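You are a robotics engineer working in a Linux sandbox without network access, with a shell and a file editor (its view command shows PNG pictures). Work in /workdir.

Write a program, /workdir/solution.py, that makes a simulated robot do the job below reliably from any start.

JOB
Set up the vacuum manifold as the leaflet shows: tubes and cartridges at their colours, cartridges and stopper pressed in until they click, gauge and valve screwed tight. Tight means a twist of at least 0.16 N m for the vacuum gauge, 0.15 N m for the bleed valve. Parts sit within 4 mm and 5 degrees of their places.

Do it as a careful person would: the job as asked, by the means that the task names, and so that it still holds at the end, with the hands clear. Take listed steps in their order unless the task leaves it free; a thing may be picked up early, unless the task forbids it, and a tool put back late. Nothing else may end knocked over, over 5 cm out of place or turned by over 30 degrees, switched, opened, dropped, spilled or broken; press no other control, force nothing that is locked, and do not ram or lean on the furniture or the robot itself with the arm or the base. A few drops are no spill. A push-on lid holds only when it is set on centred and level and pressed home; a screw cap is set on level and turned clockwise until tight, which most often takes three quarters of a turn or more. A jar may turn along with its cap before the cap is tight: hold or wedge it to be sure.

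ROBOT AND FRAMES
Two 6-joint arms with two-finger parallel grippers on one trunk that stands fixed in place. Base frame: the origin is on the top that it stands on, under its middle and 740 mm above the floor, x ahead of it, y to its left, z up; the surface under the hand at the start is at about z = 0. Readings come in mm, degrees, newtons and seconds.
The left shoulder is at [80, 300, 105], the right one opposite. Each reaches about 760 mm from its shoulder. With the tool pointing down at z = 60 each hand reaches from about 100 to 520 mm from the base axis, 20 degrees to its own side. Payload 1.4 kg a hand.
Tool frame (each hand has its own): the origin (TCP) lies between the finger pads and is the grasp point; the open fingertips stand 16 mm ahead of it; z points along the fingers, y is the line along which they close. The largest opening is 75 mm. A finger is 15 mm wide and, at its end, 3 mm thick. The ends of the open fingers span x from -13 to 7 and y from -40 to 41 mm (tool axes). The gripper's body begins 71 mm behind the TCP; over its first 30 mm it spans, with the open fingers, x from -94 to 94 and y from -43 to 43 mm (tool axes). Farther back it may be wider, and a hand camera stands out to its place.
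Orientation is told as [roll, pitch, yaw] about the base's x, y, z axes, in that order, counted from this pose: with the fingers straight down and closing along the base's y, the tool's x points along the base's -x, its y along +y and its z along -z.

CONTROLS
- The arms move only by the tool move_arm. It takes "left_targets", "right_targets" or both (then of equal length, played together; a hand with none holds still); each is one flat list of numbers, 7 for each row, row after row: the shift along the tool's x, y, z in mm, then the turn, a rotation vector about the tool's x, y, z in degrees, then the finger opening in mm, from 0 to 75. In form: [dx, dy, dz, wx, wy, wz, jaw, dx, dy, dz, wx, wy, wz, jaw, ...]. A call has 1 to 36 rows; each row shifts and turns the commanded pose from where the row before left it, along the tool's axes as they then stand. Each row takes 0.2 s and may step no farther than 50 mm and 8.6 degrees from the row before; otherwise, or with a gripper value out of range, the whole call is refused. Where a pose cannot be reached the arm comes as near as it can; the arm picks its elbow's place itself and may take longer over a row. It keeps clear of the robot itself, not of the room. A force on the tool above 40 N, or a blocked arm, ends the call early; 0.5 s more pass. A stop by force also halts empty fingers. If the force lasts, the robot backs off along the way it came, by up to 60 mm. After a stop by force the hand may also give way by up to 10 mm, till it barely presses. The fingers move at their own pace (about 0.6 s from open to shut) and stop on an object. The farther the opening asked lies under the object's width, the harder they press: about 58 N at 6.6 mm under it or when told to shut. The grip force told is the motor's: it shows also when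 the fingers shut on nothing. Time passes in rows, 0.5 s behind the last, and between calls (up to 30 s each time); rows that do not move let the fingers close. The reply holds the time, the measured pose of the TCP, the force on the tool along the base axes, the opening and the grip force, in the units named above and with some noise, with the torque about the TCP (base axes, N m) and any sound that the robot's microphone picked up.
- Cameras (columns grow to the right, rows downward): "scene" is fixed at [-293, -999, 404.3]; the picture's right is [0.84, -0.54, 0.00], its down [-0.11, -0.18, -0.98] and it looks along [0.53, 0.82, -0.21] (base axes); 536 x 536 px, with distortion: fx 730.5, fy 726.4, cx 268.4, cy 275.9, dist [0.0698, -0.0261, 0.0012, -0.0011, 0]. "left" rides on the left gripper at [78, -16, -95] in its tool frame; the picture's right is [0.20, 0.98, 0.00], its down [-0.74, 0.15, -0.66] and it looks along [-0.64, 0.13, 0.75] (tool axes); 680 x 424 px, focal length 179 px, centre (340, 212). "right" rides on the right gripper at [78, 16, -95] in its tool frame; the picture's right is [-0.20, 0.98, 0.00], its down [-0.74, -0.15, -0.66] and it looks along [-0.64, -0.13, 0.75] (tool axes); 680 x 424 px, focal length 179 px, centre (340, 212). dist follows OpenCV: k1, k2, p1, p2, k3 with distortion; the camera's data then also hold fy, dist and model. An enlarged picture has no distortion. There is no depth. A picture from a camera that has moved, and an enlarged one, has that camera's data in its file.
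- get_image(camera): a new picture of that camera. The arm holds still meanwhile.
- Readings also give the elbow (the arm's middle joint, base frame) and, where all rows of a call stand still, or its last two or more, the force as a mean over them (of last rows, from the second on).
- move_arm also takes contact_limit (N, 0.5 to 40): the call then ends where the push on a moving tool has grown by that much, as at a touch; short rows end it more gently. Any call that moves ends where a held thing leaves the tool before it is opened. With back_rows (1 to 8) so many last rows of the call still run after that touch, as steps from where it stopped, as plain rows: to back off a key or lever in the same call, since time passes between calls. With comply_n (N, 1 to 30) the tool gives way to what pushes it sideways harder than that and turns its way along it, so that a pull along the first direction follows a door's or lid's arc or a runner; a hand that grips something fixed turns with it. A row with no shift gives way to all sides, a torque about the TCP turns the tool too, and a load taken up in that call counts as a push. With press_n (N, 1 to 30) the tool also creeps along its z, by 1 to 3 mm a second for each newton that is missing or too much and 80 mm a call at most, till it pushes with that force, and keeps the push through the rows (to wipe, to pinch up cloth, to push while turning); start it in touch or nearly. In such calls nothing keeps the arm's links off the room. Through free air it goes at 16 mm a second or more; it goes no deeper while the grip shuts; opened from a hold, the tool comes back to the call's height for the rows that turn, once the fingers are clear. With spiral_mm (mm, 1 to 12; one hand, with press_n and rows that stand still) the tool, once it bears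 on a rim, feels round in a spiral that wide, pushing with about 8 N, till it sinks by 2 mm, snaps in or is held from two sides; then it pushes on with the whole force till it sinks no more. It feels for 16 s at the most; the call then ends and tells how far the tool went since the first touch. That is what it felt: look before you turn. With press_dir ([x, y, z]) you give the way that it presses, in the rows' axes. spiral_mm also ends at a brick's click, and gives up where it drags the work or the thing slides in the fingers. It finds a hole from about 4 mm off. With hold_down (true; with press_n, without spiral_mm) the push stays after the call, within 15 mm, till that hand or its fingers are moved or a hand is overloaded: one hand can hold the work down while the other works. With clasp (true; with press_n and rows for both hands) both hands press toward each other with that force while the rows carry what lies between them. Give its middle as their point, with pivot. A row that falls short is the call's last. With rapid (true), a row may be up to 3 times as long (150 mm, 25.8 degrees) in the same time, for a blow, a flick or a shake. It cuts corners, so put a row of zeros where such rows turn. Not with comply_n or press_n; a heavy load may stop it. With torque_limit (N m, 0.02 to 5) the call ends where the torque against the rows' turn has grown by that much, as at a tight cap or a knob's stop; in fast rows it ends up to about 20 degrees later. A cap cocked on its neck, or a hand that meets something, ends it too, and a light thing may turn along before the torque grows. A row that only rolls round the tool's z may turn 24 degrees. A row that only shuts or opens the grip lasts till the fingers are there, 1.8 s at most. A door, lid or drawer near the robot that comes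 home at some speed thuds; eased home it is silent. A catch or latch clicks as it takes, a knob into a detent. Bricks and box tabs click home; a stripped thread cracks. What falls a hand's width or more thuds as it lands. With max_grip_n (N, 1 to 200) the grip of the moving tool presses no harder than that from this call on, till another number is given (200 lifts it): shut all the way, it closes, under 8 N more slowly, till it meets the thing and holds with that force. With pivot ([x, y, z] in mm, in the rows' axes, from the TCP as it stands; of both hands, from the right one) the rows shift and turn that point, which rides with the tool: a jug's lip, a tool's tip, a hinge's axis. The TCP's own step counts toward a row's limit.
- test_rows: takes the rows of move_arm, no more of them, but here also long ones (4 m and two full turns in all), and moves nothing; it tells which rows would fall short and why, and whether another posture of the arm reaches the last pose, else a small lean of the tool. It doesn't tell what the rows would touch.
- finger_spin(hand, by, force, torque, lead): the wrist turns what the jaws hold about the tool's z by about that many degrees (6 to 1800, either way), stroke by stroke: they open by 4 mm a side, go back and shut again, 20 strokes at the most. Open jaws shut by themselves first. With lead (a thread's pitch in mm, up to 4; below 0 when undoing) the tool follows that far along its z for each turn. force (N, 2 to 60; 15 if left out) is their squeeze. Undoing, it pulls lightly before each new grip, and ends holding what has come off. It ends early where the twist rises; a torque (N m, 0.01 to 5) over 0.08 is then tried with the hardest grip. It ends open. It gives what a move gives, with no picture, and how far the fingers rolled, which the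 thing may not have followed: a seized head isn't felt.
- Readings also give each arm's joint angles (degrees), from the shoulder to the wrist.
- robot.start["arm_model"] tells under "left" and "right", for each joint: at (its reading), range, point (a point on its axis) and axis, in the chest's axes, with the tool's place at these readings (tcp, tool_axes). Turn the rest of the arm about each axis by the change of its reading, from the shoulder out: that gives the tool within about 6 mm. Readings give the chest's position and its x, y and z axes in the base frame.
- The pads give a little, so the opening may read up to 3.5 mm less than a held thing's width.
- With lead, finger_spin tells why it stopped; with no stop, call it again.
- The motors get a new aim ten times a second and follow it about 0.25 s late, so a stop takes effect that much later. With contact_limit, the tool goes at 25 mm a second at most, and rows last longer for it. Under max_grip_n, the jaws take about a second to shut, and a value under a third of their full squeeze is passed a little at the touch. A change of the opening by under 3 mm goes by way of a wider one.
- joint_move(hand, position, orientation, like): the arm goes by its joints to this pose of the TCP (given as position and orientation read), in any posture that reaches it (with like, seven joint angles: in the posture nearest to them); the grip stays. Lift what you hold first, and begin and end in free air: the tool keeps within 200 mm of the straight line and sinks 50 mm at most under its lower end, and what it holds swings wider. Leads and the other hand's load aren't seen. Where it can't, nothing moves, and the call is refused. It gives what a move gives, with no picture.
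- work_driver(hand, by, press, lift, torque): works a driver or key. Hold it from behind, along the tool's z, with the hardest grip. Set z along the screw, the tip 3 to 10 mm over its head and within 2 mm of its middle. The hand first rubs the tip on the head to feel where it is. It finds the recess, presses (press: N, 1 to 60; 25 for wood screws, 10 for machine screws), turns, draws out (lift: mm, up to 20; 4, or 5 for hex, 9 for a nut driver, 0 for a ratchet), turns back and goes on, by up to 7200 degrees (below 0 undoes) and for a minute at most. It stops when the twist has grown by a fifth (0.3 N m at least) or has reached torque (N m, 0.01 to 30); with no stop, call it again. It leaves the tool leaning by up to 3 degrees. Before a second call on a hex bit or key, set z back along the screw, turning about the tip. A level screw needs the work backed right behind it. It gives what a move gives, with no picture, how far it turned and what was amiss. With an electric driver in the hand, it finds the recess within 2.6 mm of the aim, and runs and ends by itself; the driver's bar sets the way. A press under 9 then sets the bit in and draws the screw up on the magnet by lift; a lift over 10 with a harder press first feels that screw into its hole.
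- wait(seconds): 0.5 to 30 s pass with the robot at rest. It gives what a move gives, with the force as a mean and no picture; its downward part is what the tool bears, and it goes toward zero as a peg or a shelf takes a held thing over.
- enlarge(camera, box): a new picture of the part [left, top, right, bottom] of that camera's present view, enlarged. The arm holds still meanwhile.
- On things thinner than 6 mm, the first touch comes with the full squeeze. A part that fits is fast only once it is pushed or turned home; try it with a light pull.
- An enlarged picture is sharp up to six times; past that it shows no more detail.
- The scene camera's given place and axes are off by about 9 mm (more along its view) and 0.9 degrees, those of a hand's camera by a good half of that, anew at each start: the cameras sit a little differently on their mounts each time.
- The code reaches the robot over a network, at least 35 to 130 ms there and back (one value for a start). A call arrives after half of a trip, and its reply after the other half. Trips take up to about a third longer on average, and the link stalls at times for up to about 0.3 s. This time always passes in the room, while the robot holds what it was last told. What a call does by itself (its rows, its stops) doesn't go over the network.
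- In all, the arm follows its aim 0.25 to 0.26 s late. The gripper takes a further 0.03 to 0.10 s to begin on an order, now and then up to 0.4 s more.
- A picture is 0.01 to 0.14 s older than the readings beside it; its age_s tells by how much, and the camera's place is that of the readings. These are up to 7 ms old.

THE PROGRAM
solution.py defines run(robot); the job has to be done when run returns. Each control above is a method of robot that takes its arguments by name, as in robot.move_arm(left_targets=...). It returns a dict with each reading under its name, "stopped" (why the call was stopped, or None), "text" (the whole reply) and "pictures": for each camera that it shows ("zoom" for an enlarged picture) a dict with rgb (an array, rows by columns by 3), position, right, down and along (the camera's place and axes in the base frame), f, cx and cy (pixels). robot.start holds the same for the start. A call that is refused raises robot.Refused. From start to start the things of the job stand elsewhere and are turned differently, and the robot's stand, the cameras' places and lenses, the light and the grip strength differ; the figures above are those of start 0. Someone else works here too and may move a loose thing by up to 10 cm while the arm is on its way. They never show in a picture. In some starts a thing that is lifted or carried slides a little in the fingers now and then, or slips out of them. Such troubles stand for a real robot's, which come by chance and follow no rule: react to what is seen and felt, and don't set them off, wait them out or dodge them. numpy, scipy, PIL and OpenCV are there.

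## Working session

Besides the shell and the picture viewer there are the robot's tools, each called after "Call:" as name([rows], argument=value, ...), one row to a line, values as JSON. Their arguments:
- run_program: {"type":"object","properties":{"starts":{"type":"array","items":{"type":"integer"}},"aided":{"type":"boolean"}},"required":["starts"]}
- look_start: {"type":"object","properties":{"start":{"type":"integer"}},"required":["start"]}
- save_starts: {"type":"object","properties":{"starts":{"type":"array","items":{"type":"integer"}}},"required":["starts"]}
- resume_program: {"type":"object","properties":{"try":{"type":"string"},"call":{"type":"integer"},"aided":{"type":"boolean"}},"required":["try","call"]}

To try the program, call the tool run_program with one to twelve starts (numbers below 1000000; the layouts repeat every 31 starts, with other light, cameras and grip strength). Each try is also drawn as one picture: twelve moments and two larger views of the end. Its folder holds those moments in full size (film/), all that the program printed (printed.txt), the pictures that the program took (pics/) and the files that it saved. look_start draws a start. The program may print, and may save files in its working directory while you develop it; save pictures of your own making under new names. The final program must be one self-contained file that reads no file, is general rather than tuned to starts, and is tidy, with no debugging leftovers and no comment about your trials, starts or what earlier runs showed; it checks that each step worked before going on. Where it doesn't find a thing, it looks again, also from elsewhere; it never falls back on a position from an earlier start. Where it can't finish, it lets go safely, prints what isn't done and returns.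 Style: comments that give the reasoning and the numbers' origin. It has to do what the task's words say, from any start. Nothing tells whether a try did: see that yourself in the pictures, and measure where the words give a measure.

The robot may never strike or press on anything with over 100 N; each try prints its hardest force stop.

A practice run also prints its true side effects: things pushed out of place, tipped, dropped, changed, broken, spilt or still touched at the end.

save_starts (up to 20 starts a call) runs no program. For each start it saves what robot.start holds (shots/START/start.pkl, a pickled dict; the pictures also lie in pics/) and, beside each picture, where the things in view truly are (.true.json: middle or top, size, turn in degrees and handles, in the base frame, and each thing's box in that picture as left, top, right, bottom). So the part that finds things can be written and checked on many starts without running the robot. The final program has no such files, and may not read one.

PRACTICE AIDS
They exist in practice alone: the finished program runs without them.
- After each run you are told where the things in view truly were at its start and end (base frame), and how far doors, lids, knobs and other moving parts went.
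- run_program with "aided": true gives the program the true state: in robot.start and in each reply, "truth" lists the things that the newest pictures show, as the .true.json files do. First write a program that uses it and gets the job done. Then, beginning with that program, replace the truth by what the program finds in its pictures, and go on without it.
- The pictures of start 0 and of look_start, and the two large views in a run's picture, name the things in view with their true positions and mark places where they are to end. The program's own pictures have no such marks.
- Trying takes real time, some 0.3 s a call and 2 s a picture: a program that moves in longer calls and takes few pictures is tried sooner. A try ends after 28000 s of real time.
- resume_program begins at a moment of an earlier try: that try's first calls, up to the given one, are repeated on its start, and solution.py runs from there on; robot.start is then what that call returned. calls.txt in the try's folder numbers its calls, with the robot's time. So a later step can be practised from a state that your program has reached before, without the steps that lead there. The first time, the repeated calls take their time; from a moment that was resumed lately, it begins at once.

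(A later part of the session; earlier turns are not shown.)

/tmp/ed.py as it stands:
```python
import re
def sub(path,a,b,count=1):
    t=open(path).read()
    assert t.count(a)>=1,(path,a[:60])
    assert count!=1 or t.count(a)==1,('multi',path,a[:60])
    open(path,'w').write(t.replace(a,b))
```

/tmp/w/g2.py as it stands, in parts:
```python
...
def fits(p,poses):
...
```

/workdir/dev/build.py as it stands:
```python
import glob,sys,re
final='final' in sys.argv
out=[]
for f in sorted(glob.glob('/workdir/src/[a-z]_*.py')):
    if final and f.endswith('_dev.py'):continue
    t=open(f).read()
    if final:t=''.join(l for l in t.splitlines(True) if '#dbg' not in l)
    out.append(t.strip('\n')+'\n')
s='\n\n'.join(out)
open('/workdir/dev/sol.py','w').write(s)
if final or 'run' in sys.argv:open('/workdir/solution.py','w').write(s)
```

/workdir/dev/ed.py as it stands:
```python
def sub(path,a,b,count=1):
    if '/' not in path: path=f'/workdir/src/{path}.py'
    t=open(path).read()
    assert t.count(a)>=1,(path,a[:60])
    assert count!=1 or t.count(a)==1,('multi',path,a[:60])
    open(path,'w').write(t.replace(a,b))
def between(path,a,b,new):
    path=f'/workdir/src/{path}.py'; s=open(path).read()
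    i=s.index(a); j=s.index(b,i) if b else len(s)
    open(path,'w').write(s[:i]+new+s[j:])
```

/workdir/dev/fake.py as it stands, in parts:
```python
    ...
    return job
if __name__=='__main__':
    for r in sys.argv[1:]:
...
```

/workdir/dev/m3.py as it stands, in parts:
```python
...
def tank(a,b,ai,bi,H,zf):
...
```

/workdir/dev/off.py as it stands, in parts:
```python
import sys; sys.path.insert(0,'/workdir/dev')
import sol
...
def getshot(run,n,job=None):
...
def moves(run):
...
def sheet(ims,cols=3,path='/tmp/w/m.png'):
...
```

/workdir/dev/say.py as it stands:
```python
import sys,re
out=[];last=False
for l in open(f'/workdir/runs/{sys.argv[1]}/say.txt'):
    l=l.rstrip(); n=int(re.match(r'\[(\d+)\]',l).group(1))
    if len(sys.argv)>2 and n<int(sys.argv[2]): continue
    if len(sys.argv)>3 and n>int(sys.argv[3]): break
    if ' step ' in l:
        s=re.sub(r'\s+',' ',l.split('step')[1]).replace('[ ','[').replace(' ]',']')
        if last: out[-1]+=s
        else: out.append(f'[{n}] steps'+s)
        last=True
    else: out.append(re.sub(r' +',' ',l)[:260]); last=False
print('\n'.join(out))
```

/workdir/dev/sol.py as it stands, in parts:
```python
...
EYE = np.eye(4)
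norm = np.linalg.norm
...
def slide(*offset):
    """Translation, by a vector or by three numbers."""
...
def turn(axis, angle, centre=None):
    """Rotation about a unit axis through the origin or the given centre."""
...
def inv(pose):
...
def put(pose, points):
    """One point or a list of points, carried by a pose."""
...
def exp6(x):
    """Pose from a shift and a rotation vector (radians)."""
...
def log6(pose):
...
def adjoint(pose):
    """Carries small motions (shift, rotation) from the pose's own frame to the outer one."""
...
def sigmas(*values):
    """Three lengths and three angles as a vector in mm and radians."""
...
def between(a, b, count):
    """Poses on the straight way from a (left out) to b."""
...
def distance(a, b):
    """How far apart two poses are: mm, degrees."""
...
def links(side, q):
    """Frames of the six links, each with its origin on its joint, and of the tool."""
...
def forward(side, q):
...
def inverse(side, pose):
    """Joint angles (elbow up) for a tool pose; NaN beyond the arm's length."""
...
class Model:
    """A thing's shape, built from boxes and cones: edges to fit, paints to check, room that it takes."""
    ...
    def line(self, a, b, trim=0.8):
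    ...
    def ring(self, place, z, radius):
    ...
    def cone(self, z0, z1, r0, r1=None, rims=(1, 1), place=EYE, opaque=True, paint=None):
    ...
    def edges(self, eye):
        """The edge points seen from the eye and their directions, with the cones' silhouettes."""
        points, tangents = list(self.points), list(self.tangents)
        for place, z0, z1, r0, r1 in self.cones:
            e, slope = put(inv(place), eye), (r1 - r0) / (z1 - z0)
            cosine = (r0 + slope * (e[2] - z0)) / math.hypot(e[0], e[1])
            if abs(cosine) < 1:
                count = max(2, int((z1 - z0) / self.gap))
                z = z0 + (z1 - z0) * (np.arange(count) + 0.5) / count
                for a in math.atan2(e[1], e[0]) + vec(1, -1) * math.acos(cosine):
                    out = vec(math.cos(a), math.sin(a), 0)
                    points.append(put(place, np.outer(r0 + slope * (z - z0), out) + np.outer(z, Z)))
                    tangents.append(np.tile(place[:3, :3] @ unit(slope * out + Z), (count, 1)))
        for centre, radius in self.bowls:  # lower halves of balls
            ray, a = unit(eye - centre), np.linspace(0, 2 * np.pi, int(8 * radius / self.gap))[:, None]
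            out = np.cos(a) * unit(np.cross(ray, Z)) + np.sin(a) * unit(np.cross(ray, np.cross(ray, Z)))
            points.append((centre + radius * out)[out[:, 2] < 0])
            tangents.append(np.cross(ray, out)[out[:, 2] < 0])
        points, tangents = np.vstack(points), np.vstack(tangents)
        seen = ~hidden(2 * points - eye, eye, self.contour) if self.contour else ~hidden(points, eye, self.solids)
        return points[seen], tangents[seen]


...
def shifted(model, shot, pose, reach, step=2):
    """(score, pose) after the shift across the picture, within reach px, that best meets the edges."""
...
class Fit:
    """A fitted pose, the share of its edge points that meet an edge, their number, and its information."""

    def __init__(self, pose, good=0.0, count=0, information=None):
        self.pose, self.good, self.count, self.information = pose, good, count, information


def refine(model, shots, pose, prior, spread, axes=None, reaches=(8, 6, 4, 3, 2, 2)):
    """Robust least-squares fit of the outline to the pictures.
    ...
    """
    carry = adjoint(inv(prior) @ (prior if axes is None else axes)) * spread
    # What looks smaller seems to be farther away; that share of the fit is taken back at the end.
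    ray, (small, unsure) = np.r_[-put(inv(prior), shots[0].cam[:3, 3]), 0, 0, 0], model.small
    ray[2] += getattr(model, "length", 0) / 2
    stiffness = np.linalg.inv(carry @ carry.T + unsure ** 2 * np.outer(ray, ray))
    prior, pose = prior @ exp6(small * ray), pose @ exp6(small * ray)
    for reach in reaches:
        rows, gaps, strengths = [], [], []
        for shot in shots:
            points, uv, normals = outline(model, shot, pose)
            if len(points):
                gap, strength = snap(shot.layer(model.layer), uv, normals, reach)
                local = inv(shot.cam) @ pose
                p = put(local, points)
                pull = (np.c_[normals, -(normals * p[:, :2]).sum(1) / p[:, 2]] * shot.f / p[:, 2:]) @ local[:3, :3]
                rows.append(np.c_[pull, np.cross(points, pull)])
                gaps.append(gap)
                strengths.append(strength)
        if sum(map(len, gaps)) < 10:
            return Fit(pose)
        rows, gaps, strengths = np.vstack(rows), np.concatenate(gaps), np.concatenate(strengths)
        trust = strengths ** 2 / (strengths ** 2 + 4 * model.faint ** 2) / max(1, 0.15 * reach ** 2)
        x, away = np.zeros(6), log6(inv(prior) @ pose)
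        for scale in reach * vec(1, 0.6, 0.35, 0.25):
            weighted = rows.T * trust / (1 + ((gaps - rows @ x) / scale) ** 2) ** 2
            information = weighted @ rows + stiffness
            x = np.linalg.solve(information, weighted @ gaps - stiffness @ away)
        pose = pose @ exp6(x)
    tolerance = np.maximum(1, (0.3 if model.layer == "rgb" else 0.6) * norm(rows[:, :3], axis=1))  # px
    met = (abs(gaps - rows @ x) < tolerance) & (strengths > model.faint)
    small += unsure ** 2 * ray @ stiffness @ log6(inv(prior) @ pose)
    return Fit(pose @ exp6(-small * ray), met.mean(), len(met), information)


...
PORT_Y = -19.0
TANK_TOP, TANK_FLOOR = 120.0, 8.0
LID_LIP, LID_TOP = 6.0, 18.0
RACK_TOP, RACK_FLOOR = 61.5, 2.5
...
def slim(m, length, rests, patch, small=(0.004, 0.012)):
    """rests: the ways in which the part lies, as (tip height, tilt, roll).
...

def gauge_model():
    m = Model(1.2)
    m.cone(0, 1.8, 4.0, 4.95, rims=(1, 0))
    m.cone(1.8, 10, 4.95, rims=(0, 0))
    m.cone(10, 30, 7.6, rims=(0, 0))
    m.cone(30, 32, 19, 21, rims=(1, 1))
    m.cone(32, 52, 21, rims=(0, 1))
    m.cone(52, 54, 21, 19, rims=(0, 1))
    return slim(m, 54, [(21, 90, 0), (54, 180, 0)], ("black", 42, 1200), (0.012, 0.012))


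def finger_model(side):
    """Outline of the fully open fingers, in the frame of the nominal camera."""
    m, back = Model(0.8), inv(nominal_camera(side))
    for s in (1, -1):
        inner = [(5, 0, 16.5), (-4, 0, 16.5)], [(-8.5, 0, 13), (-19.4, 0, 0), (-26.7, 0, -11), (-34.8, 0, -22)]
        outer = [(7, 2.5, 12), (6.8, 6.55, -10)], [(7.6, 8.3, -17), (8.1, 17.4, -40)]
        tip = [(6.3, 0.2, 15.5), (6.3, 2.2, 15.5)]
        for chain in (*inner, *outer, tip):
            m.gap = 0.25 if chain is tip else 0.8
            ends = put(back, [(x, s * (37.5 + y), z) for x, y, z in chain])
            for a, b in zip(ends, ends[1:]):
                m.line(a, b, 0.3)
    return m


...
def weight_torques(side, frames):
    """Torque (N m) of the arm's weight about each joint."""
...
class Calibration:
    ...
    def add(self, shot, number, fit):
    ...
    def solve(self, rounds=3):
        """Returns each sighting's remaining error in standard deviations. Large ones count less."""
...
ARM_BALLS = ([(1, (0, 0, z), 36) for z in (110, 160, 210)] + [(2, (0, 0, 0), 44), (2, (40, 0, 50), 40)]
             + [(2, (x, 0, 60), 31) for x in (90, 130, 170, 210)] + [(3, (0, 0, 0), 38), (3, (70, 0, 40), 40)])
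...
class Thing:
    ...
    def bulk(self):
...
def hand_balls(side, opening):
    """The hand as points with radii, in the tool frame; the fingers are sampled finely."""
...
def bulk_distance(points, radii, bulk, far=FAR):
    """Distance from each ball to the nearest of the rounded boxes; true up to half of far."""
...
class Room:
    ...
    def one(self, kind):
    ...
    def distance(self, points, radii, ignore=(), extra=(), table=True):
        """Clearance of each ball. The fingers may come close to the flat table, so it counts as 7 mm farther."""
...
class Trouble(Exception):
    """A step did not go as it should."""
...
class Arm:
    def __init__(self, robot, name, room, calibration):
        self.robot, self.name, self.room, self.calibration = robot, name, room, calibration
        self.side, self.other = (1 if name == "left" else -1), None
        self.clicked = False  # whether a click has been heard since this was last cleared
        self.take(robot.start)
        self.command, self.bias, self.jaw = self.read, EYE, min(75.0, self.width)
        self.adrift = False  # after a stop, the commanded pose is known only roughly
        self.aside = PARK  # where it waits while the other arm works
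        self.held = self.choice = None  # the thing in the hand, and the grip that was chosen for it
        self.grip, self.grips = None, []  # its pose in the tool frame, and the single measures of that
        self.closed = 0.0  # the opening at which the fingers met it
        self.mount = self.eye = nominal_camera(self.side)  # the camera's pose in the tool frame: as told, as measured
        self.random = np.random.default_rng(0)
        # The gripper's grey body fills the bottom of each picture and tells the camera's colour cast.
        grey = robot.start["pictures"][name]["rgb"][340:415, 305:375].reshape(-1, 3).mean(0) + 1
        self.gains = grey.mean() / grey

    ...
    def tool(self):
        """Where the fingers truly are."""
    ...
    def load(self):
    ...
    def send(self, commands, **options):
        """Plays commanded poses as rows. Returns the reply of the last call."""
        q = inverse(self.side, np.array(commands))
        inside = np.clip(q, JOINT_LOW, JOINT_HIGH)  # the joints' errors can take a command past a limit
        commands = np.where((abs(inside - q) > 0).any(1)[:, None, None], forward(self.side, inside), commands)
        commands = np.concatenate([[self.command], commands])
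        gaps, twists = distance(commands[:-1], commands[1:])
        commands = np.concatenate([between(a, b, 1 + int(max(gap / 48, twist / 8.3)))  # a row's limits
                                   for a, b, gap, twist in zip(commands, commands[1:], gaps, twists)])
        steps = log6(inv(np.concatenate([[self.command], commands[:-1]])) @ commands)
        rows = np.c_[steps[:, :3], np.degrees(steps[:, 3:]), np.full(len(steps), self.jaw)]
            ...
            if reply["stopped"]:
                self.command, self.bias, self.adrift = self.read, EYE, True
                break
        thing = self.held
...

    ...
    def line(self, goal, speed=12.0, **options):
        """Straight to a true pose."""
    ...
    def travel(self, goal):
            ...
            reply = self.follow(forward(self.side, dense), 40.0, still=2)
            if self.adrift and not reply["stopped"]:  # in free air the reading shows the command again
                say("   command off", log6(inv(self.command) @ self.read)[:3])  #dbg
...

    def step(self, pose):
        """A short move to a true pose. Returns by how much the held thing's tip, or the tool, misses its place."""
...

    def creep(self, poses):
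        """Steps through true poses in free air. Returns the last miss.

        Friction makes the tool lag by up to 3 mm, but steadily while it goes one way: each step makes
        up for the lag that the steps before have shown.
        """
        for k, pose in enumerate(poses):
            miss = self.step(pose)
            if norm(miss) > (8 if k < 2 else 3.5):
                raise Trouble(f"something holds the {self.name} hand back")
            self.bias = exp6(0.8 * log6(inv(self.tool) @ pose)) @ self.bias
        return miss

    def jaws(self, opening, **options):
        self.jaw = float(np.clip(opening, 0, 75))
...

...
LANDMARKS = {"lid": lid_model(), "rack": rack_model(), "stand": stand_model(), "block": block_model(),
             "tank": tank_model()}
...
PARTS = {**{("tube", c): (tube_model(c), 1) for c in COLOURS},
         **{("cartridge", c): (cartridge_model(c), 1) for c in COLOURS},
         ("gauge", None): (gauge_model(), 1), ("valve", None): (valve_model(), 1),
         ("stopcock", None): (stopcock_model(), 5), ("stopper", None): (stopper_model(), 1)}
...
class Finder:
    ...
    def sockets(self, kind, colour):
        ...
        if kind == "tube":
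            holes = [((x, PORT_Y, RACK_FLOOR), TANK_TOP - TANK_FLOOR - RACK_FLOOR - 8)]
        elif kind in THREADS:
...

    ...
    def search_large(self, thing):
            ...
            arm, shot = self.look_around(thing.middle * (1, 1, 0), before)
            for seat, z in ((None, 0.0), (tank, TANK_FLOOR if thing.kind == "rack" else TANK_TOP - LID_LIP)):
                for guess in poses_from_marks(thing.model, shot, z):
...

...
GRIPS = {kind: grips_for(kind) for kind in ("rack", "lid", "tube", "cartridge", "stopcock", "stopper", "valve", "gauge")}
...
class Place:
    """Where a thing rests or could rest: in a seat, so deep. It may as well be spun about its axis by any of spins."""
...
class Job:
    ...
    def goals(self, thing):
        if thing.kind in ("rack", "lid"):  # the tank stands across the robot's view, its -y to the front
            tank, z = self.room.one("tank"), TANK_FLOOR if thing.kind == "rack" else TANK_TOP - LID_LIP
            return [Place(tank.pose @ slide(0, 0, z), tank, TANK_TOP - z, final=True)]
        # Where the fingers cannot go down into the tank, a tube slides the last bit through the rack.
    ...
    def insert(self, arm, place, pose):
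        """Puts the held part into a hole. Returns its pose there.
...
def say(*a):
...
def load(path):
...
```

```bash
cd /workdir; cat > /tmp/w/t2.py <<'EOF'
import sys; sys.path.insert(0,'/workdir/dev')
from off import *
def near(run,call):
    cs=sorted((int(f.split('/c')[-1][:-4]),f) for f in glob.glob(f'/workdir/runs/{run}/c[0-9]*.pkl'))
    job=load([f for n,f in cs if n<=call][-1])[0]
    m=[m for m in moves(run) if m['call']==call][-1]
    arm=job.arms[m['side']<0]; arm.read,arm.q=m['read'],m['q']
    pts,r=hand_balls(arm.side,m['width']); W=put(arm.tool,pts)
    fr=links(arm.side,arm.posture); A=np.array([put(fr[k],c) for k,c,_ in ARM_BALLS])
    W=np.vstack([W,A]); r=np.r_[r,[b[2] for b in ARM_BALLS]]; pts=np.vstack([pts,[(k,0,0) for k,_,_ in ARM_BALLS]])
    out=[]
    for t in job.room.things:
        d=bulk_distance(W,r,t.bulk())
        if d.min()<20: out.append((round(d.min(),1),t.name,pts[d.argmin()].round().tolist()))
    print(run,call,m['held'],'F',m['force'],'q',m['q'].round(),sorted(out)[:3])
if __name__=='__main__':
  import re
  for run in sorted(glob.glob('/workdir/runs/027_*')):
    run=run.split('/')[-1]; seen=set()
    L=open(f'/workdir/runs/{run}/say.txt').read().splitlines()
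    for i,l in enumerate(L):
        if 'TROUBLE something holds' in l:
            c=int(l[1:l.index(']')]); st=[x for x in L[max(0,i-4):i] if ' step ' in x]
            pl=[x for x in L[:i] if '] plan ' in x or '] twist ' in x][-1]; key=re.sub(r'^\[\d+\] |[\d.]+ hops| first.*| w .*','',pl)
            if key in seen or len(seen)>4: continue
            seen.add(key); print(key,[s.split('step')[1] for s in st[-2:]],end=' ')
            try: near(run,c)
            except Exception as e: print(run,c,repr(e))
EOF
python3 /tmp/w/t2.py 2>&1 | sed 's/np.float64//g; s/027_start/s/; s/  */ /g' | cut -c1-290
```

```text
plan stopper 1 right slant 68 [' [-3.5 3.2 7.4]'] s10 1312 stopper F [1.4 3.4 1.7] q [ 76. -5. 116. 13. 150. 37.] []
plan stopcock 1 left slant -42 [' [7.1 5.1 4.5]'] s10 1756 None F [-0.4 1.9 2.8] q [74. 38. 82. 12. 80. -9.] [((11.6), 'block', [7.0, 18.0, 16.0]), ((18.5), 'stopcock', [7.0, -16.0, 16.0])]
plan stopcock 2 right slant 0 [' [-0.4 -4. 15.7]'] s10 1761 None F [-17.6 -8.6 32.1] q [ 63. 5. 112. 50. 100. -18.] [((-4.2), 'lid', [-96.0, -45.0, -38.0]), ((2.5), 'tank', [-75.0, -45.0, -38.0]), ((15.2), 'stopper', [-96.0, -47.0, -52.0])]
plan stopcock 1 right slant 68 [' [ 5.7 1.7 16.3]'] s10 1776 stopcock F [0.5 3.6 7.2] q [ 80. 25. 77. 29. 153. 46.] []
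plan stopcock 1 right slant 75 [' [ 3. 7.1 16.7]'] s10 1806 stopcock F [1.5 3.4 4. ] q [ 80. 16. 98. -5. 147. 26.] []
plan yellow tube 1 right slant 37.5 [' [-1.8 30.1 20.9]'] s11 701 tube F [ 0.3 2.3 13.1] q [ 53. 26. 61. 56. 57. -37.] []
plan lid 1 left slant 60 [' [-6.1 -2.8 -9.7]'] s15 349 lid F [ 1.2 4.1 -1.7] q [-68. -7. 115. 39. 36. -49.] []
plan red cartridge 1 left slant 37.5 [' [4.8 5.2 4.2]'] s16 1053 cartridge F [3.4 1.9 6.1] q [-52. 4. 74. 66. 78. -24.] []
plan purple cartridge 1 left slant 37.5 [' [6.7 2.6 3.2]', ' [10.7 7. 6.2]'] s16 1123 cartridge F [1.8 0.8 7.7] q [-35. -16. 93. 64. 82. -18.] []
plan red cartridge 1 left slant 52.5 [' [-5.4 3. -5.2]'] s16 1378 cartridge F [2.2 2.6 3.5] q [-42. -6. 91. 49. 112. 14.] [((15.7), 'yellow cartridge', [7.0, -15.0, 3.0])]
plan red cartridge 1 left slant 37.5 [' [4.4 6.2 3.2]'] s18 860 cartridge F [1.7 1.6 4.1] q [-57. -12. 88. 63. 79. -10.] []
plan blue cartridge 1 left slant 37.5 [' [6.9 3.9 3.4]'] s18 901 cartridge F [0.9 1.9 5.5] q [-35. -26. 98. 67. 93. 6.] []
plan purple cartridge 1 left slant 37.5 [' [6.1 3.7 3.4]', ' [11.5 4.7 6.3]'] s18 961 cartridge F [0.2 1.2 7.3] q [-30. -30. 100. 67. 89. 3.] []
plan blue cartridge 1 left slant 52.5 [' [7. 1.1 3.9]'] s18 1434 cartridge F [0.8 1. 2.1] q [-17. -33. 107. 59. 122. 31.] []
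plan lid 1 left slant 22.5 [' [-7.6 4.7 -2. ]'] s4 414 lid F [ 4. -2.9 1. ] q [ 37. 0. 94. 62. 103. 36.] []
plan stopcock 1 right slant -42 [' [ 5.8 -4.2 -3.8]'] s4 1140 stopcock F [2.4 7.2 0.6] q [ 77. 35. 61. 73. 131. -109.] [((9.3), 'stopcock', [-5.0, 13.0, 16.0])]
plan stopper 1 right slant -50 [' [ 7.7 -1.7 -2.1]'] s4 1152 None F [-0.4 -2.1 1.2] q [-35. -40. 154. 45. 57. -57.] [((11.1), 'stopper', [7.0, 12.0, 16.0])]
plan stopcock 1 left slant 62 [' [-3.8 -5.3 4.2]', ' [-3.6 -5.5 6.3]'] s4 1198 stopcock F [-11.1 5. 15.1] q [ -5. -31. 130. 44. 35. -44.] [((13.5), 'gauge', [-5.0, 13.0, 16.0])]
plan stopcock 1 left slant 22.5 [' [ 9.8 -5.7 2.5]'] s4 1238 stopcock F [ 4.2 -1.4 2.7] q [ 23. -13. 103. 64. 90. 5.] [((10.9), 'gauge', [-10.0, 10.0, 10.0])]
plan stopcock 2 right slant 0 [' [-1.8 -0. 0.9]', ' [-7.6 -3.9 5. ]'] s6 946 stopcock F [-2.6 -7.7 0. ] q [76. 54. 54. 25. 79. -4.] []
plan stopcock 2 right slant -117 [' [-3.3 -2.6 9.2]'] s6 1424 stopcock F [0.7 0.2 1.9] q [ 46. -20. 152. 67. 111. -50.] []
plan stopcock 1 right slant 62 [' [ 9.1 -1. 2.1]'] s6 1909 stopcock F [ 3. 11.5 4.5] q [ 75. 41. 48. 54. 142. 48.] [((17.1), 'gauge', [-5.0, -13.0, 16.0])]
plan stopcock 1 left slant -42 [' [ 1.6 -7.6 14.3]'] s6 1934 stopcock F [-1.4 0.7 9.3] q [-12. -18. 121. 68. 44. 97.] [((17.4), 'gauge', [-5.0, -13.0, 16.0])]
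plan lid 1 left slant 37.5 [' [-3.5 6.1 -6.1]'] s7 442 lid F [ 7. -6.7 1.5] q [ 50. 25. 68. 54. 70. -35.] []
plan lid 1 left slant 52.5 [' [-6.7 7.6 -8.6]'] s7 470 lid F [ 6.6 -4.3 -0.2] q [ 46. 14. 91. 30. 60. -32.] []
plan lid 1 right slant 60 [' [-1.7 -6.1 -6.3]'] s7 519 lid F [ 1. -1.7 -3. ] q [ 15. -5. 111. 45. 31. -63.] []
plan lid 1 right slant 37.5 [' [-4. -5.8 -5.8]'] s7 547 lid F [5.1 1.3 0.7] q [ 26. -0. 98. 58. 55. -60.] []
```

```bash
cd /workdir; cat > /tmp/w/t3.py <<'EOF'
import sys; sys.path.insert(0,'/workdir/dev')
from off import *
import matplotlib
EOF
cat > /tmp/w/t3.py <<'EOF'
import sys; sys.path.insert(0,'/workdir/dev')
from off import *
np.set_printoptions(precision=2)
D={}
for run in sorted(glob.glob('/workdir/runs/027_*')):
    M=moves(run.split('/')[-1])
    for side in (1,-1):
        ms=[m for m in M if m['side']==side]
        if len(ms)<150: continue
        qc=inverse(side,np.array([m['command'] for m in ms])); qr=inverse(side,np.array([m['read'] for m in ms]))
        ok=np.array([m['held'] is None and not m['stopped'] and not m['options'] for m in ms])&~np.isnan(qc+qr).any(1)
        e=(qc-qr); dq=np.r_[np.zeros((1,6)),np.diff(qr,axis=0)]
        small=(abs(dq).max(1)<8)&ok&np.r_[False,ok[:-1]]
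        tq=weight_torques(side,links(side,np.nan_to_num(qr)))
        D[run[-7:],side]=(e[small],dq[small],tq[small])
        d=[];s=[];r=[];g=[]
        for j in range(6):
            mv=small&(abs(dq[:,j])>0.12)
            A=np.c_[np.sign(dq[mv,j]),np.ones(mv.sum())]
            x=np.linalg.lstsq(A,e[mv,j],rcond=None)[0]
            d.append(x[0]);s.append(x[1]);r.append(1.48*np.median(abs(e[mv,j]-A@x)))
        print(run[-7:],side,small.sum(),'band',np.array(d),'off',np.array(s),'res',np.array(r))
e,dq,tq=map(np.vstack,zip(*D.values()))
im=np.full((600,1350,3),255,'u1')
for j in range(6):
    ox,oy=225+450*(j%3),150+300*(j//3)
    cv2.line(im,(ox-200,oy),(ox+200,oy),(200,200,200));cv2.line(im,(ox,oy-140),(ox,oy+140),(200,200,200))
    for a,b in zip(dq[:,j],e[:,j]): cv2.circle(im,(int(ox+np.clip(a,-2,2)*100),int(oy-np.clip(b,-1.4,1.4)*100)),1,(150,0,0),-1)
cv2.imwrite('/tmp/w/m.png',im)
EOF
python3 /tmp/w/t3.py
```

```text
start10 1 135 band [0.21 0.21 0.17 0.29 0.35 0.39] off [ 0.41  0.23  0.16 -0.22  0.11  0.21] res [0.35 0.38 0.8  0.45 0.43 0.58]
start10 -1 111 band [ 0.05 -0.02  0.52  1.18  0.37  0.37] off [ 0.03  0.23 -0.5   0.88  0.23  0.28] res [0.26 0.42 0.82 0.39 0.31 0.35]
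start11 -1 44 band [0.06 0.28 0.02 0.2  0.14 0.31] off [-0.23  0.18 -0.1  -0.14 -0.27 -0.12] res [0.1  0.21 0.37 0.31 0.24 0.14]
start14 1 47 band [0.02 0.06 0.02 0.17 0.1  0.16] off [ 0.06  0.06  0.96 -1.14  0.02 -0.11] res [0.16 0.27 0.21 0.22 0.23 0.16]
start15 1 41 band [0.07 0.13 0.24 0.47 0.27 0.18] off [-0.1   0.08 -0.78  0.6  -0.02  0.05] res [0.21 0.26 0.4  0.43 0.14 0.18]
start16 1 284 band [0.18 0.03 0.12 0.3  0.32 0.28] off [ 0.35  0.19 -0.49  0.55  0.14 -0.02] res [0.42 0.51 0.59 0.73 0.46 0.33]
start18 1 261 band [ 0.01 -0.01 -0.    0.24  0.29  0.24] off [-0.08 -0.48  0.5  -0.02 -0.24  0.06] res [0.48 0.49 0.64 0.49 0.51 0.49]
_start4 1 206 band [0.08 0.21 0.19 0.25 0.21 0.22] off [ 0.   -0.09 -0.25  0.35 -0.03  0.15] res [0.39 0.52 0.56 0.46 0.31 0.37]
_start4 -1 394 band [-0.39 -0.18 -0.15 -0.07  0.02 -0.22] off [ 4.12 -0.33 -0.33  0.64  0.06  1.16] res [2.3  0.83 1.72 0.96 0.7  1.21]
_start6 1 133 band [0.07 0.16 0.15 0.17 0.29 0.15] off [ 0.07  0.22 -0.03 -0.18 -0.07  0.01] res [0.23 0.39 0.34 0.38 0.27 0.44]
_start6 -1 68 band [ 0.22  0.43 -0.03  0.26  0.34  0.38] off [-0.05  0.19  0.35 -0.72  0.2   0.08] res [0.3  0.6  0.43 0.71 0.28 0.23]
_start7 -1 44 band [0.01 0.2  0.54 0.19 0.33 0.27] off [-0.03  0.19 -0.69  0.24 -0.07  0.15] res [0.12 0.31 0.44 0.36 0.09 0.24]
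```

View /tmp/w/m.png

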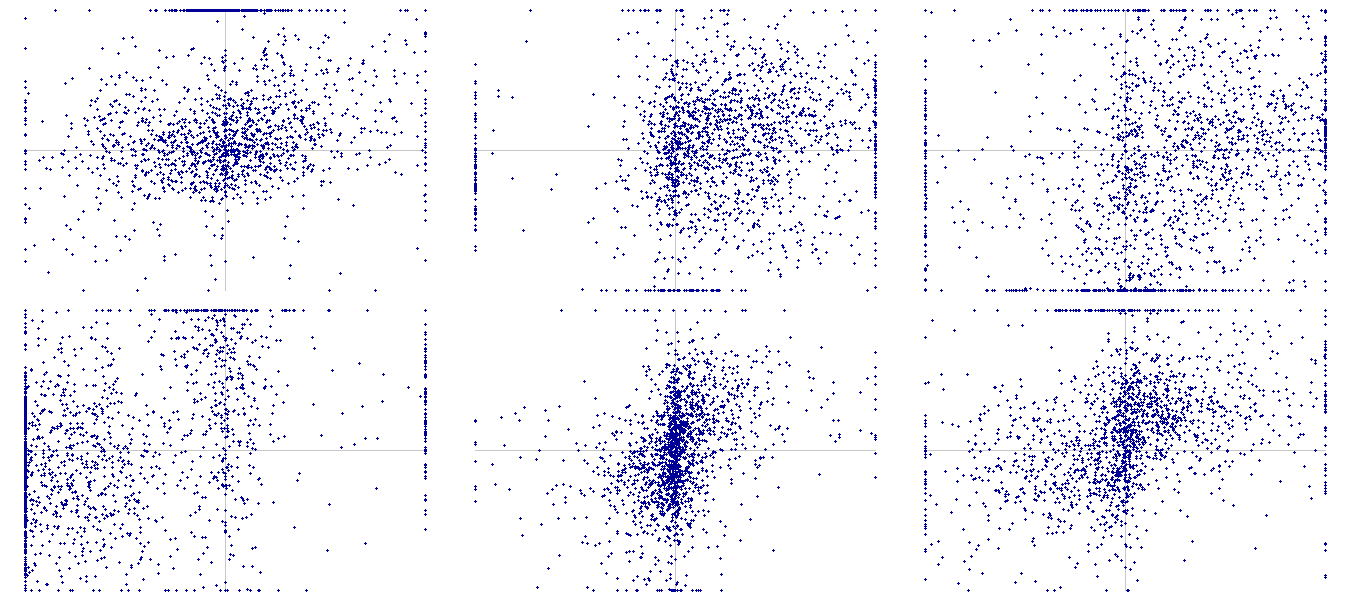

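```bash
cd /workdir; grep -n "command off\|on its way\|out of reach" runs/027_start4/say.txt | cut -c1-260 | head -14; python3 - <<'EOF'
import sys; sys.path.insert(0,'/workdir/dev')
from off import *
ms=[m for m in moves('027_start4') if m['side']==-1]
last=0
for m in ms:
    d=norm((m['read']-m['command'])[:3,3])
    if (d>14)!=(last>14): print(m['call'],round(d),m['q'].round(),m['force'],m['held'],m['stopped'])
    last=d
EOF
```

```text
450:[586]    command off [ 1.1  2.  -0.4]
549:[678]    [1055s l ] F [ 2.7 -0.9  2.5] T [0.01, 0.03, 0.04] e [3.  0.2 1.1] [-1.2 -0.4 32. ] w 56.0 left hand out of reach, approached as far as the arm can: row 1 (row 1: the arm can't take that pose from this posture; short by 0.0 mm and 4.0 degrees)
557:[683]    command off [-0.5  3.   3.2]
1044:[1284]    command off [3.1 0.1 5. ]
1103:[1329]    command off [10.9  1.2  7.8]
1161:[1373]    command off [7.5 2.6 3.9]
1526:[1661]    command off [2.4 1.  2.4]
1584:[1705]    command off [ 5.1 -1.4  3.5]
1691:[1791]    command off [ 4.9 -0.1  5.1]
1815:[2276] TROUBLE the right arm was stopped on its way: None
1818:[2279] TROUBLE the right arm was stopped on its way: None
1821:[2282] TROUBLE the right arm was stopped on its way: None
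1824:[2285] TROUBLE the right arm was stopped on its way: None
1928:[2752]    command off [ 0.8  0.8 -2.4]
1391 16 [-53. -46. 140.  56.  42.  80.] [-1.7 -0.2 -1.5] None None
1396 12 [-70. -29.  96.  67.  95.   1.] [-0.5  0.9 -3.1] None None
1440 16 [ -9. -31. 114.  51.  70.  83.] [2.7 0.4 2. ] None None
1445 10 [-70. -29.  96.  67.  95.   1.] [ 0.6 -1.8 -0.4] None None
1481 19 [ 22. -24. 118.  74.  78.  45.] [ 0.6 -0.2  1.3] None None
1484 11 [-71. -29.  96.  67.  94.   0.] [-1.9  1.2 -3.2] None None
1520 17 [ 42. -28. 119.  74. 103.  82.] [-1.  -0.3  0.4] None None
1523 13 [-70. -29.  96.  67.  96.   2.] [ 0.   1.4 -2.3] None None
1557 15 [ 26. -33. 106.  75.  87. -95.] [0.2 1.4 1.7] None None
1562 13 [-70. -29.  96.  66.  94.   1.] [ 0.5 -0.1 -1.7] None None
1598 16 [ 65. -38. 115.  73. 114.  74.] [1.8 0.2 2.9] None None
1601 12 [-70. -29.  96.  67.  95.   1.] [-0.1  1.3 -1.5] None None
1635 15 [-55. -40. 138.  60.  43.  65.] [-0.2  0.6  1. ] None None
1640 9 [-71. -30.  96.  66.  95.   0.] [0.8 0.  2.2] None None
1679 17 [-10.  22.  84.  71.  49.  46.] [-5.3  2.  -1.8] None None
1684 11 [-71. -29.  96.  66.  94.   0.] [-0.5 -1.2 -0.4] None None
1723 15 [-48. -12. 103.  73.  43.  59.] [-1.6  1.5 -2.6] None None
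1729 13 [-71. -29.  96.  66.  94.   1.] [ 0.2 -0.1 -2.4] None None
1764 16 [ 8. 10. 78. 73. 68. 60.] [3.8 0.4 1.7] None None
1770 13 [-71. -29.  95.  66.  94.   1.] [ 0.6  1.9 -4.1] None None
1809 24 [  5.  -2.  98.  82.  48. -33.] [-3.6 -0.1 -2.9] None None
2752 3 [-58. -39. 155.  60.  64.  94.] [-0.6 -2.6  0.6] None None
2792 15 [ 78.  37.  57.  39. 152.  40.] [-1.1 -7.4  4. ] stopcock None
2796 2 [ 68.   8. 124.  63. 103. -40.] [-0.3  0.2  1.6] stopcock None
```

```bash
cd /workdir; cat > /tmp/w/e1.py <<'EOF'
import sys; sys.path.insert(0,'/workdir/dev')
from ed import *
# ---- arm
sub('f_arm','''        self.adrift = False  # after a stop, the commanded pose is known only roughly
''','''        self.certainty = np.zeros((6, 6))  # how well the commanded pose is known; a stop leaves it unknown
''')
sub('f_arm','''                self.command, self.bias, self.adrift = self.read, EYE, True
''','''                self.command, self.bias, self.certainty = self.read, EYE, np.zeros((6, 6))
''')
between('f_arm','''            if self.adrift and not reply''','''    def step(self''','''            if not reply["stopped"]:
                self.locate_command()
                if distance(self.tool, forward(self.side, q))[0] < 22:
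                    if self.held is not None and self.held.kind in LANDMARKS:  # the arm sags under these
                        self.make_up(forward(self.side, q), 0.6)
                    return
        raise Trouble(f"the {self.name} arm was stopped on its way: {reply['stopped']}")

    def locate_command(self):
        """The rows are relative to a pose that is never told; each rest in free air shows it to 4 mm and 0.7 degrees."""
        if self.held is None or self.held.kind not in LANDMARKS or not self.certainty.any():
            lag = sigmas(4, 4, 4, 0.7, 0.7, 0.7)
            rows, gaps = adjoint(inv(self.command)) / lag[:, None], log6(inv(self.command) @ self.read) / lag
            say("   command off", gaps[:3] * 4) if norm(gaps[:3]) > 2.5 else None  #dbg
            self.certainty = 0.9 * self.certainty + rows.T @ rows
            self.command = exp6(np.linalg.solve(self.certainty, rows.T @ gaps)) @ self.command

    def make_up(self, pose, share=0.8):
        """Lets the next moves make up for a share of the tool's lag behind that pose."""
        self.bias = exp6(share * log6(inv(self.tool) @ pose)) @ self.bias

''')
between('f_arm','''    def creep(self, poses):''','''    def jaws(''','''    def creep(self, poses):
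        """Steps through true poses in free air. Returns the last miss.

        Friction makes the tool lag by up to a centimetre, but steadily while it goes one way: each step
        makes up for the lag that the steps before have shown.
        """
        for k, pose in enumerate(poses):
            miss = self.step(pose)
            if norm(miss) > (16, 11, 7)[min(k, 2)]:
                raise Trouble(f"something holds the {self.name} hand back")
            self.make_up(pose)
        return miss

''')
# ---- parts
between('c_parts','def gauge_model():','def finger_model','''def gauge_model():
    m = Model(1.0)
    m.cone(0, 1, 3.8, 4.8, rims=(1, 0))
    m.cone(1, 10, 4.8, rims=(0, 0))
    m.cone(10, 29.9, 7.7, rims=(0, 0))
    m.cone(29.9, 32, 18.9, 21)
    m.cone(32, 51.7, 21, rims=(0, 0))
    m.ring(EYE, 51.7, 18.95)  # the white dial
    return slim(m, 52, [(21, 90, 0), (52.5, 180, 0), (3.8, 62.4, 0)], ("black", 42, 1200), (0.0, 0.012))


''')
sub('c_parts','''TANK_TOP, TANK_FLOOR = 120.0, 8.0
LID_LIP, LID_TOP = 6.0, 18.0''','''TANK_TOP = 120.0
IN_TANK = {"rack": 7.5, "lid": 115.0}  # the heights of their undersides there
LID_LIP, LID_TOP = 6.0, 18.0''')
sub('g_find','TANK_TOP - TANK_FLOOR - RACK_FLOOR - 8','TANK_TOP - IN_TANK["rack"] - RACK_FLOOR - 8')
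sub('g_find','(tank, TANK_FLOOR if thing.kind == "rack" else TANK_TOP - LID_LIP)','(tank, IN_TANK[thing.kind])')
sub('j_job','''self.room.one("tank"), TANK_FLOOR if thing.kind == "rack" else TANK_TOP - LID_LIP
            return [Place(tank.pose @ slide(0, 0, z), tank, TANK_TOP - z, final=True)]''','''self.room.one("tank"), IN_TANK[thing.kind]
            return [Place(tank.pose @ slide(0, 0, z), tank, max(TANK_TOP - z, LID_LIP), final=True)]''')
EOF
python3 /tmp/w/e1.py; grep -n "TANK_FLOOR\|adrift" src/*.py dev/*.py | grep -v "^dev/sol.py" | cut -c1-160; grep -n "def sigmas" -A3 src/a_geo.py; grep -n "def vacant" -B1 -A6 src/e_room.py;  grep -n "def distance" -A14 src/e_room.py
```

```text
src/y_dev.py:111:        for k, v in dict(adrift=True, clicked=False, choice=None, closed=0, squeeze=0, grips=[]).items(): a.__dict__.setdefault(k, v)
86:def sigmas(*values):
87-    """Three lengths and three angles as a vector in mm and radians."""
88-    return np.r_[values[:3], np.radians(values[3:])]
89-
125-
126:    def vacant(self, pose, but=None):
127-        """Whether no small thing has its tip in the hole at that pose."""
128-        return all(t is but or not hasattr(t.model, "length") or norm(t.pose[:3, 3] - pose[:3, 3]) > 12 for t in self.things)
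129-
130-    def chart(self, shots):
131-        """Carves the map: a place is free if the table is seen through it from anywhere.
132-
188:    def distance(self, points, radii, ignore=(), extra=(), table=True):
189-        """Clearance of each ball. The fingers may come close to the flat table, so it counts as 7 mm farther."""
190-        bulk = [b for t in self.things if t not in ignore for b in t.bulk()] + list(extra)
191-        out = np.minimum(bulk_distance(points, radii, bulk), points[:, 2] - radii + 7 if table else FAR)
192-        if self.walls is not None:
193-            index = np.rint((points - (*GRID[0, 0], CELL / 2)) / CELL).astype(int)
194-            gap = self.clutter[tuple(np.clip(index, 0, np.array(self.clutter.shape) - 1).T)] - CELL / 2
195-            out = np.minimum(out, gap - radii)
196-            outer = np.flatnonzero((abs(points[:, 1]) > 350) | (points[:, 0] > 350))
197-            gap = -(points[outer, :2] @ self.walls[:, :2].T + self.walls[:, 2]).max(1)
198-            out[outer] = np.minimum(out[outer], gap - radii[outer])
199-        return out
```

```bash
cd /workdir; python3 - <<'EOF'
import sys; sys.path.insert(0,'/workdir/dev')
from off import *
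ims=[]
for run,n in (('027_start6',106),('027_start10',284),('027_start6',147)):
    a=cv2.imread(glob.glob(f'/workdir/runs/{run}/fit/{n:04d}_held*')[0]); b=cv2.imread(glob.glob(f'/workdir/runs/{run}/fit/{n:04d}_aim*')[0])
    raw=getshot(f'/workdir/runs/{run}',n).rgb[...,::-1]
    m=(abs(a.astype(int)-raw).max(2)>70)[...,None]
    im=np.where(m,a,b); h,w=im.shape[:2]
    ims.append(cv2.resize(im[int(h*.12):int(h*.72),int(w*.36):int(w*.66)],(450,560),interpolation=cv2.INTER_CUBIC))
sheet(ims,3)
EOF
python3 dev/say.py 027_start6 172 200 | grep -v "fit .*held" | cut -c1-200 | head -14
```

```text
[172] steps [-0.3 1.5 2.9] [-0.4 1. 1.] [-0.2 0.5 -1.]
[175] closed 15.2 of 15.8 grip 16.3
[177] grip changed [-1.8 -0. -0.9] [-0.1 0.2 0.2] tip [-0.2 0. 2. ]
[179] grip changed [-0.1 -0. -0. ] [ 0.1 0.1 -0.2] tip [ 0.3 -0.1 0.1]
[180] fit 105 rack g0.96 n81 p0.00 [329.2 110.6 7.3]
[180] seat unseen
[182] steps [-4.9 -2.4 -3.1] [-0.7 0.4 3.1]
[184] grip changed [-0.8 0.1 0.2] [ 0.1 -4.8 -0.3] tip [-1. 7.9 0.8] SLIP
[184] fit 106 aim rack g0.97 n179 p0.00 [329.3 110. 7.7]
[184] aim changed [ 1.1 -0.3 0.4]
[185] steps [1.5 1.2 1.3] [0.4 1.1 0.4] [0.1 3.5 2.7] [0.3 6.5 5.]
[189] wiggled [2.5 5.9 4.7]
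[189] BLOCKED
[191] steps [-0.3 -1.7 -2.8] [0. -1. -1.7]
```

View /tmp/w/m.png

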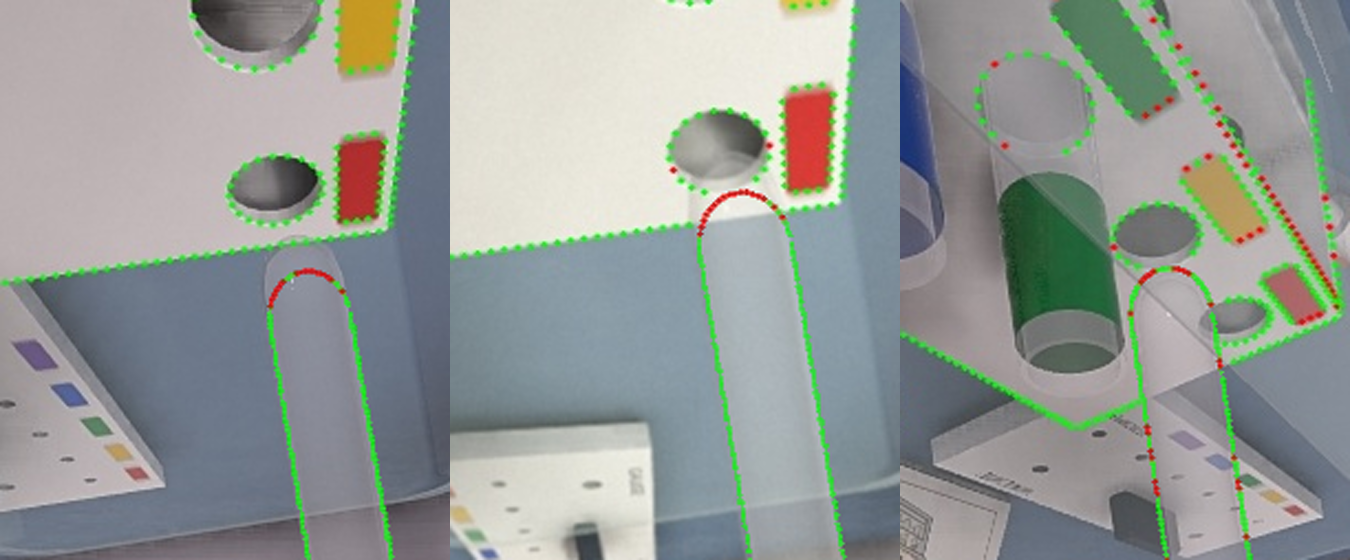

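```bash
cd /workdir; cat > /tmp/w/e2.py <<'EOF'
import sys; sys.path.insert(0,'/workdir/dev')
from ed import *
sub('b_vision','''    """A fitted pose, the share of its edge points that meet an edge, their number, and its information."""

    def __init__(self, pose, good=0.0, count=0, information=None):
        self.pose, self.good, self.count, self.information = pose, good, count, information
''','''    """A fitted pose, its edge points in view, which of them meet an edge, and its information."""

    def __init__(self, pose, points=np.zeros((0, 3)), met=np.zeros(0, bool), information=None):
        self.pose, self.points, self.met, self.information = pose, points, met, information
        self.count, self.good = len(met), met.sum() / max(len(met), 1)

    @property
    def tip(self):
        """The share of the points at a slim part's tip that meet an edge."""
        at_tip = self.points[:, 2] < 6
        return self.met[at_tip].sum() / max(at_tip.sum(), 5)
''')
sub('b_vision','''        rows, gaps, strengths = [], [], []
''','''        rows, gaps, strengths, seen = [], [], [], []
''')
sub('b_vision','''                strengths.append(strength)
''','''                strengths.append(strength)
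                seen.append(points)
''')
sub('b_vision','met.mean(), len(met), information)','np.vstack(seen), met, information)')
sub('b_vision','int(8 * radius / self.gap)','int(14 * radius / self.gap)')
EOF
python3 /tmp/w/e2.py; python3 dev/build.py; cat > /tmp/w/tube.py <<'EOF'
import sys; sys.path.insert(0,'/workdir/dev')
from off import *
import re
def carries(kind):
    for run in sorted(glob.glob('/workdir/runs/027_*')):
        cur=None
        for l in open(run+'/say.txt'):
            m=re.search(r'\] plan (\w+) '+kind+r' .* (left|right) slant (\S+)',l)
            if m or '] plan' in l or 'BLOCKED' in l or 'wiggled' in l or 'TROUBLE' in l:
                if cur and len(cur[3])>=3: yield cur
                cur=(run,m[1],float(m[3]),[]) if m else None
            m=re.search(r'fit (\d+) held',l)
            if m and cur: cur[3].append(int(m[1]))
if __name__=='__main__':
  for run,colour,slant,ns in carries('tube'):
    g=[g for g in GRIPS['tube'] if g.slant==slant][0]; model=PARTS['tube',colour][0]
    out=[]
    for n in ns[:3]:
        s=getshot(run,n); tool=s.d['tool']; axes=tool@slide(g.point); before=tool@g.pose; fits=[]
        for a in (0,-1.5,1.5,-3,3,-4.5,4.5):
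            guess=axes@turn(Y,a)@inv(axes)@before
            start=shifted(model,s,guess,8)[1]
            f=refine(model,[s],start,guess,sigmas(1.2,.5,1.2,1,0.5,1.5),axes,(6,4,3,2,2))
            f.swing=np.degrees(log6(slide(-g.point)@inv(tool)@f.pose@inv(g.pose)@slide(g.point))[4]); f.shift=(f.pose-before)[:3,3]
            fits.append(f)
        b=max(fits,key=lambda f:f.good+.5*f.tip-.03*abs(f.swing))
        out.append(f"{b.swing:5.1f} g{b.good:.2f} t{b.tip:.2f} {np.array2string(b.shift,precision=0)}")
    print(run[-3:],colour[:3],slant,ns[0],' |'.join(out))
EOF
python3 /tmp/w/tube.py | sed 's/\. / /g; s/\.\]/]/g; s/  */ /g; s/0\.\([0-9][0-9]\)/\1/g' | head -36
```

```text
t10 red 52.5 281 0.3 g67 t70 [-1 -0 1] | 0.4 g73 t76 [ 0 -1 1] | 3.1 g64 t81 [ 0 -4 1]
t10 gre 45.0 297 1.4 g76 t84 [-2 3 -2] | 2.6 g81 t97 [ 1 6 -2] | 0.8 g81 t73 [ 2 3 -2]
t10 blu 62.0 305 0.3 g73 t74 [-2 0 -1] | 1.6 g61 t66 [-1 -3 -1] | 4.5 g64 t84 [ 0 -7 -1]
t10 pur 37.5 313 0.4 g71 t64 [0 0 1] | 0.2 g75 t78 [-1 0 1] | 0.2 g61 t47 [-0 0 1]
t10 yel 45.0 321 1.5 g78 t89 [-1 -1 1] | 0.5 g68 t81 [-0 0 1] | 4.3 g78 t70 [-2 -3 1]
t10 red 52.5 334 2.2 g84 t70 [-2 0 2] | -1.4 g68 t76 [ 3 -0 1] | 0.1 g60 t68 [1 0 1]
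t11 red 45.0 120 1.1 g77 t68 [-2 0 -0] | 3.0 g86 t1.00 [ 0 -4 0] | 2.8 g81 t78 [-0 -3 0]
t11 gre 30.0 136 1.3 g67 t60 [-2 -2 -1] | 2.2 g82 t1.00 [ 1 -4 -1] | 3.2 g70 t61 [ 0 -5 -1]
t11 blu 37.5 152 1.7 g83 t81 [-2 2 1] | 0.4 g74 t61 [-0 -0 1] | 0.1 g60 t64 [-0 0 1]
t11 pur 45.0 160 0.6 g78 t65 [-1 1 0] | 1.9 g70 t78 [ 0 -3 0] | 1.8 g62 t54 [-0 -3 0]
t11 yel 37.5 168 -0.6 g81 t61 [-0 1 1] | 0.0 g83 t58 [-1 -0 1] | -0.3 g67 t64 [-1 1 1]
t11 red 30.0 184 0.3 g80 t69 [0 0 1] | 1.6 g86 t1.00 [-1 -2 1] | 3.5 g78 t61 [-2 -5 -3]
t11 red 62.0 204 -0.1 g86 t97 [ 2 -1 -0] | -0.2 g72 t89 [-2 -0 -2] | -0.1 g67 t1.00 [-2 -0 -2]
t11 gre 45.0 229 1.5 g67 t62 [-3 -1 -1] | 0.8 g68 t70 [-2 -0 -1] | 2.9 g73 t70 [-5 0 -1]
t14 red 45.0 293 0.9 g78 t59 [-2 -1 1] | 1.0 g82 t70 [ 1 -2 1] | 2.9 g75 t59 [ 1 -3 1]
t14 yel 22.5 301 2.1 g80 t71 [-2 -3 0] | 1.8 g72 t89 [-3 -2 0] | 1.8 g62 t89 [-3 -2 0]
t14 gre 45.0 309 2.6 g78 t68 [-5 -0 0] | 1.6 g68 t68 [-3 1 0] | 2.9 g70 t70 [-5 0 0]
t14 blu 30.0 317 0.3 g84 t66 [-1 -0 1] | 1.9 g78 t97 [-3 -1 1] | 2.7 g76 t92 [-3 -1 1]
t14 pur 45.0 325 0.5 g81 t65 [ 0 -1 1] | 2.9 g74 t89 [-4 -1 1] | 1.9 g63 t78 [-3 -1 1]
t15 red 30.0 110 2.8 g84 t94 [-4 -1 -0] | 0.4 g81 t77 [ 0 -1 0] | 3.0 g75 t83 [ 1 -4 0]
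t15 yel 37.5 118 1.5 g73 t81 [-1 2 0] | 1.0 g81 t94 [ 1 -2 1] | 2.5 g71 t67 [ 1 -3 1]
t15 gre 52.5 126 0.4 g72 t81 [-1 0 1] | 0.1 g68 t76 [-1 0 1] | 0.4 g71 t73 [-1 0 1]
t15 blu 37.5 134 1.2 g70 t75 [-1 -1 1] | 1.2 g75 t89 [ 1 -1 1] | 1.3 g72 t78 [ 2 -2 1]
t15 pur 22.5 142 1.2 g85 t71 [-2 1 1] | 3.0 g70 t76 [-4 -1 1] | 2.6 g64 t94 [-3 -1 1]
t16 red 37.5 112 -0.1 g82 t67 [0 0 2] | -0.1 g75 t72 [-0 1 2] | 2.7 g67 t64 [-0 -2 2]
t16 yel 30.0 120 2.4 g84 t89 [-2 3 -0] | 2.1 g73 t94 [-3 -1 -0] | 2.6 g73 t72 [-4 -1 -0]
t16 gre 30.0 128 0.2 g79 t49 [-0 0 0] | 1.8 g71 t91 [-2 -0 1] | 1.7 g66 t69 [-2 -1 0]
t16 blu 30.0 136 1.3 g81 t83 [-1 1 2] | 1.5 g78 t94 [-2 -1 1] | 1.3 g76 t80 [-1 -1 1]
t16 pur 30.0 144 0.0 g84 t83 [0 0 1] | 0.8 g82 t1.00 [-1 0 1] | 1.5 g86 t83 [-2 -0 1]
t18 red 30.0 106 0.2 g88 t80 [-1 0 1] | 2.7 g87 t1.00 [ 1 -3 1] | 3.0 g77 t94 [ 1 -4 1]
t18 yel 22.5 114 0.2 g82 t68 [-0 -1 1] | 1.8 g77 t91 [-1 -2 1] | 0.2 g73 t68 [ 1 -0 1]
t18 gre 22.5 122 0.3 g81 t59 [ 0 -0 1] | 1.5 g75 t85 [-2 -1 1] | 0.2 g82 t50 [ 0 -0 1]
t18 blu 22.5 130 0.2 g77 t53 [-2 -1 1] | 1.8 g81 t79 [-2 -2 1] | 1.4 g69 t65 [-1 -2 1]
t18 pur 22.5 138 0.8 g70 t76 [-1 -1 1] | 1.4 g75 t1.00 [-1 -1 1] | 1.3 g80 t88 [-1 -1 1]
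rt4 red 52.5 163 0.3 g71 t70 [-1 -0 2] | 0.3 g72 t70 [-1 -1 1] | -0.2 g65 t65 [-1 1 2]
rt4 gre 30.0 171 2.7 g71 t74 [-3 3 -1] | 2.3 g82 t97 [-4 1 -1] | 2.6 g75 t66 [-4 1 -1]
```

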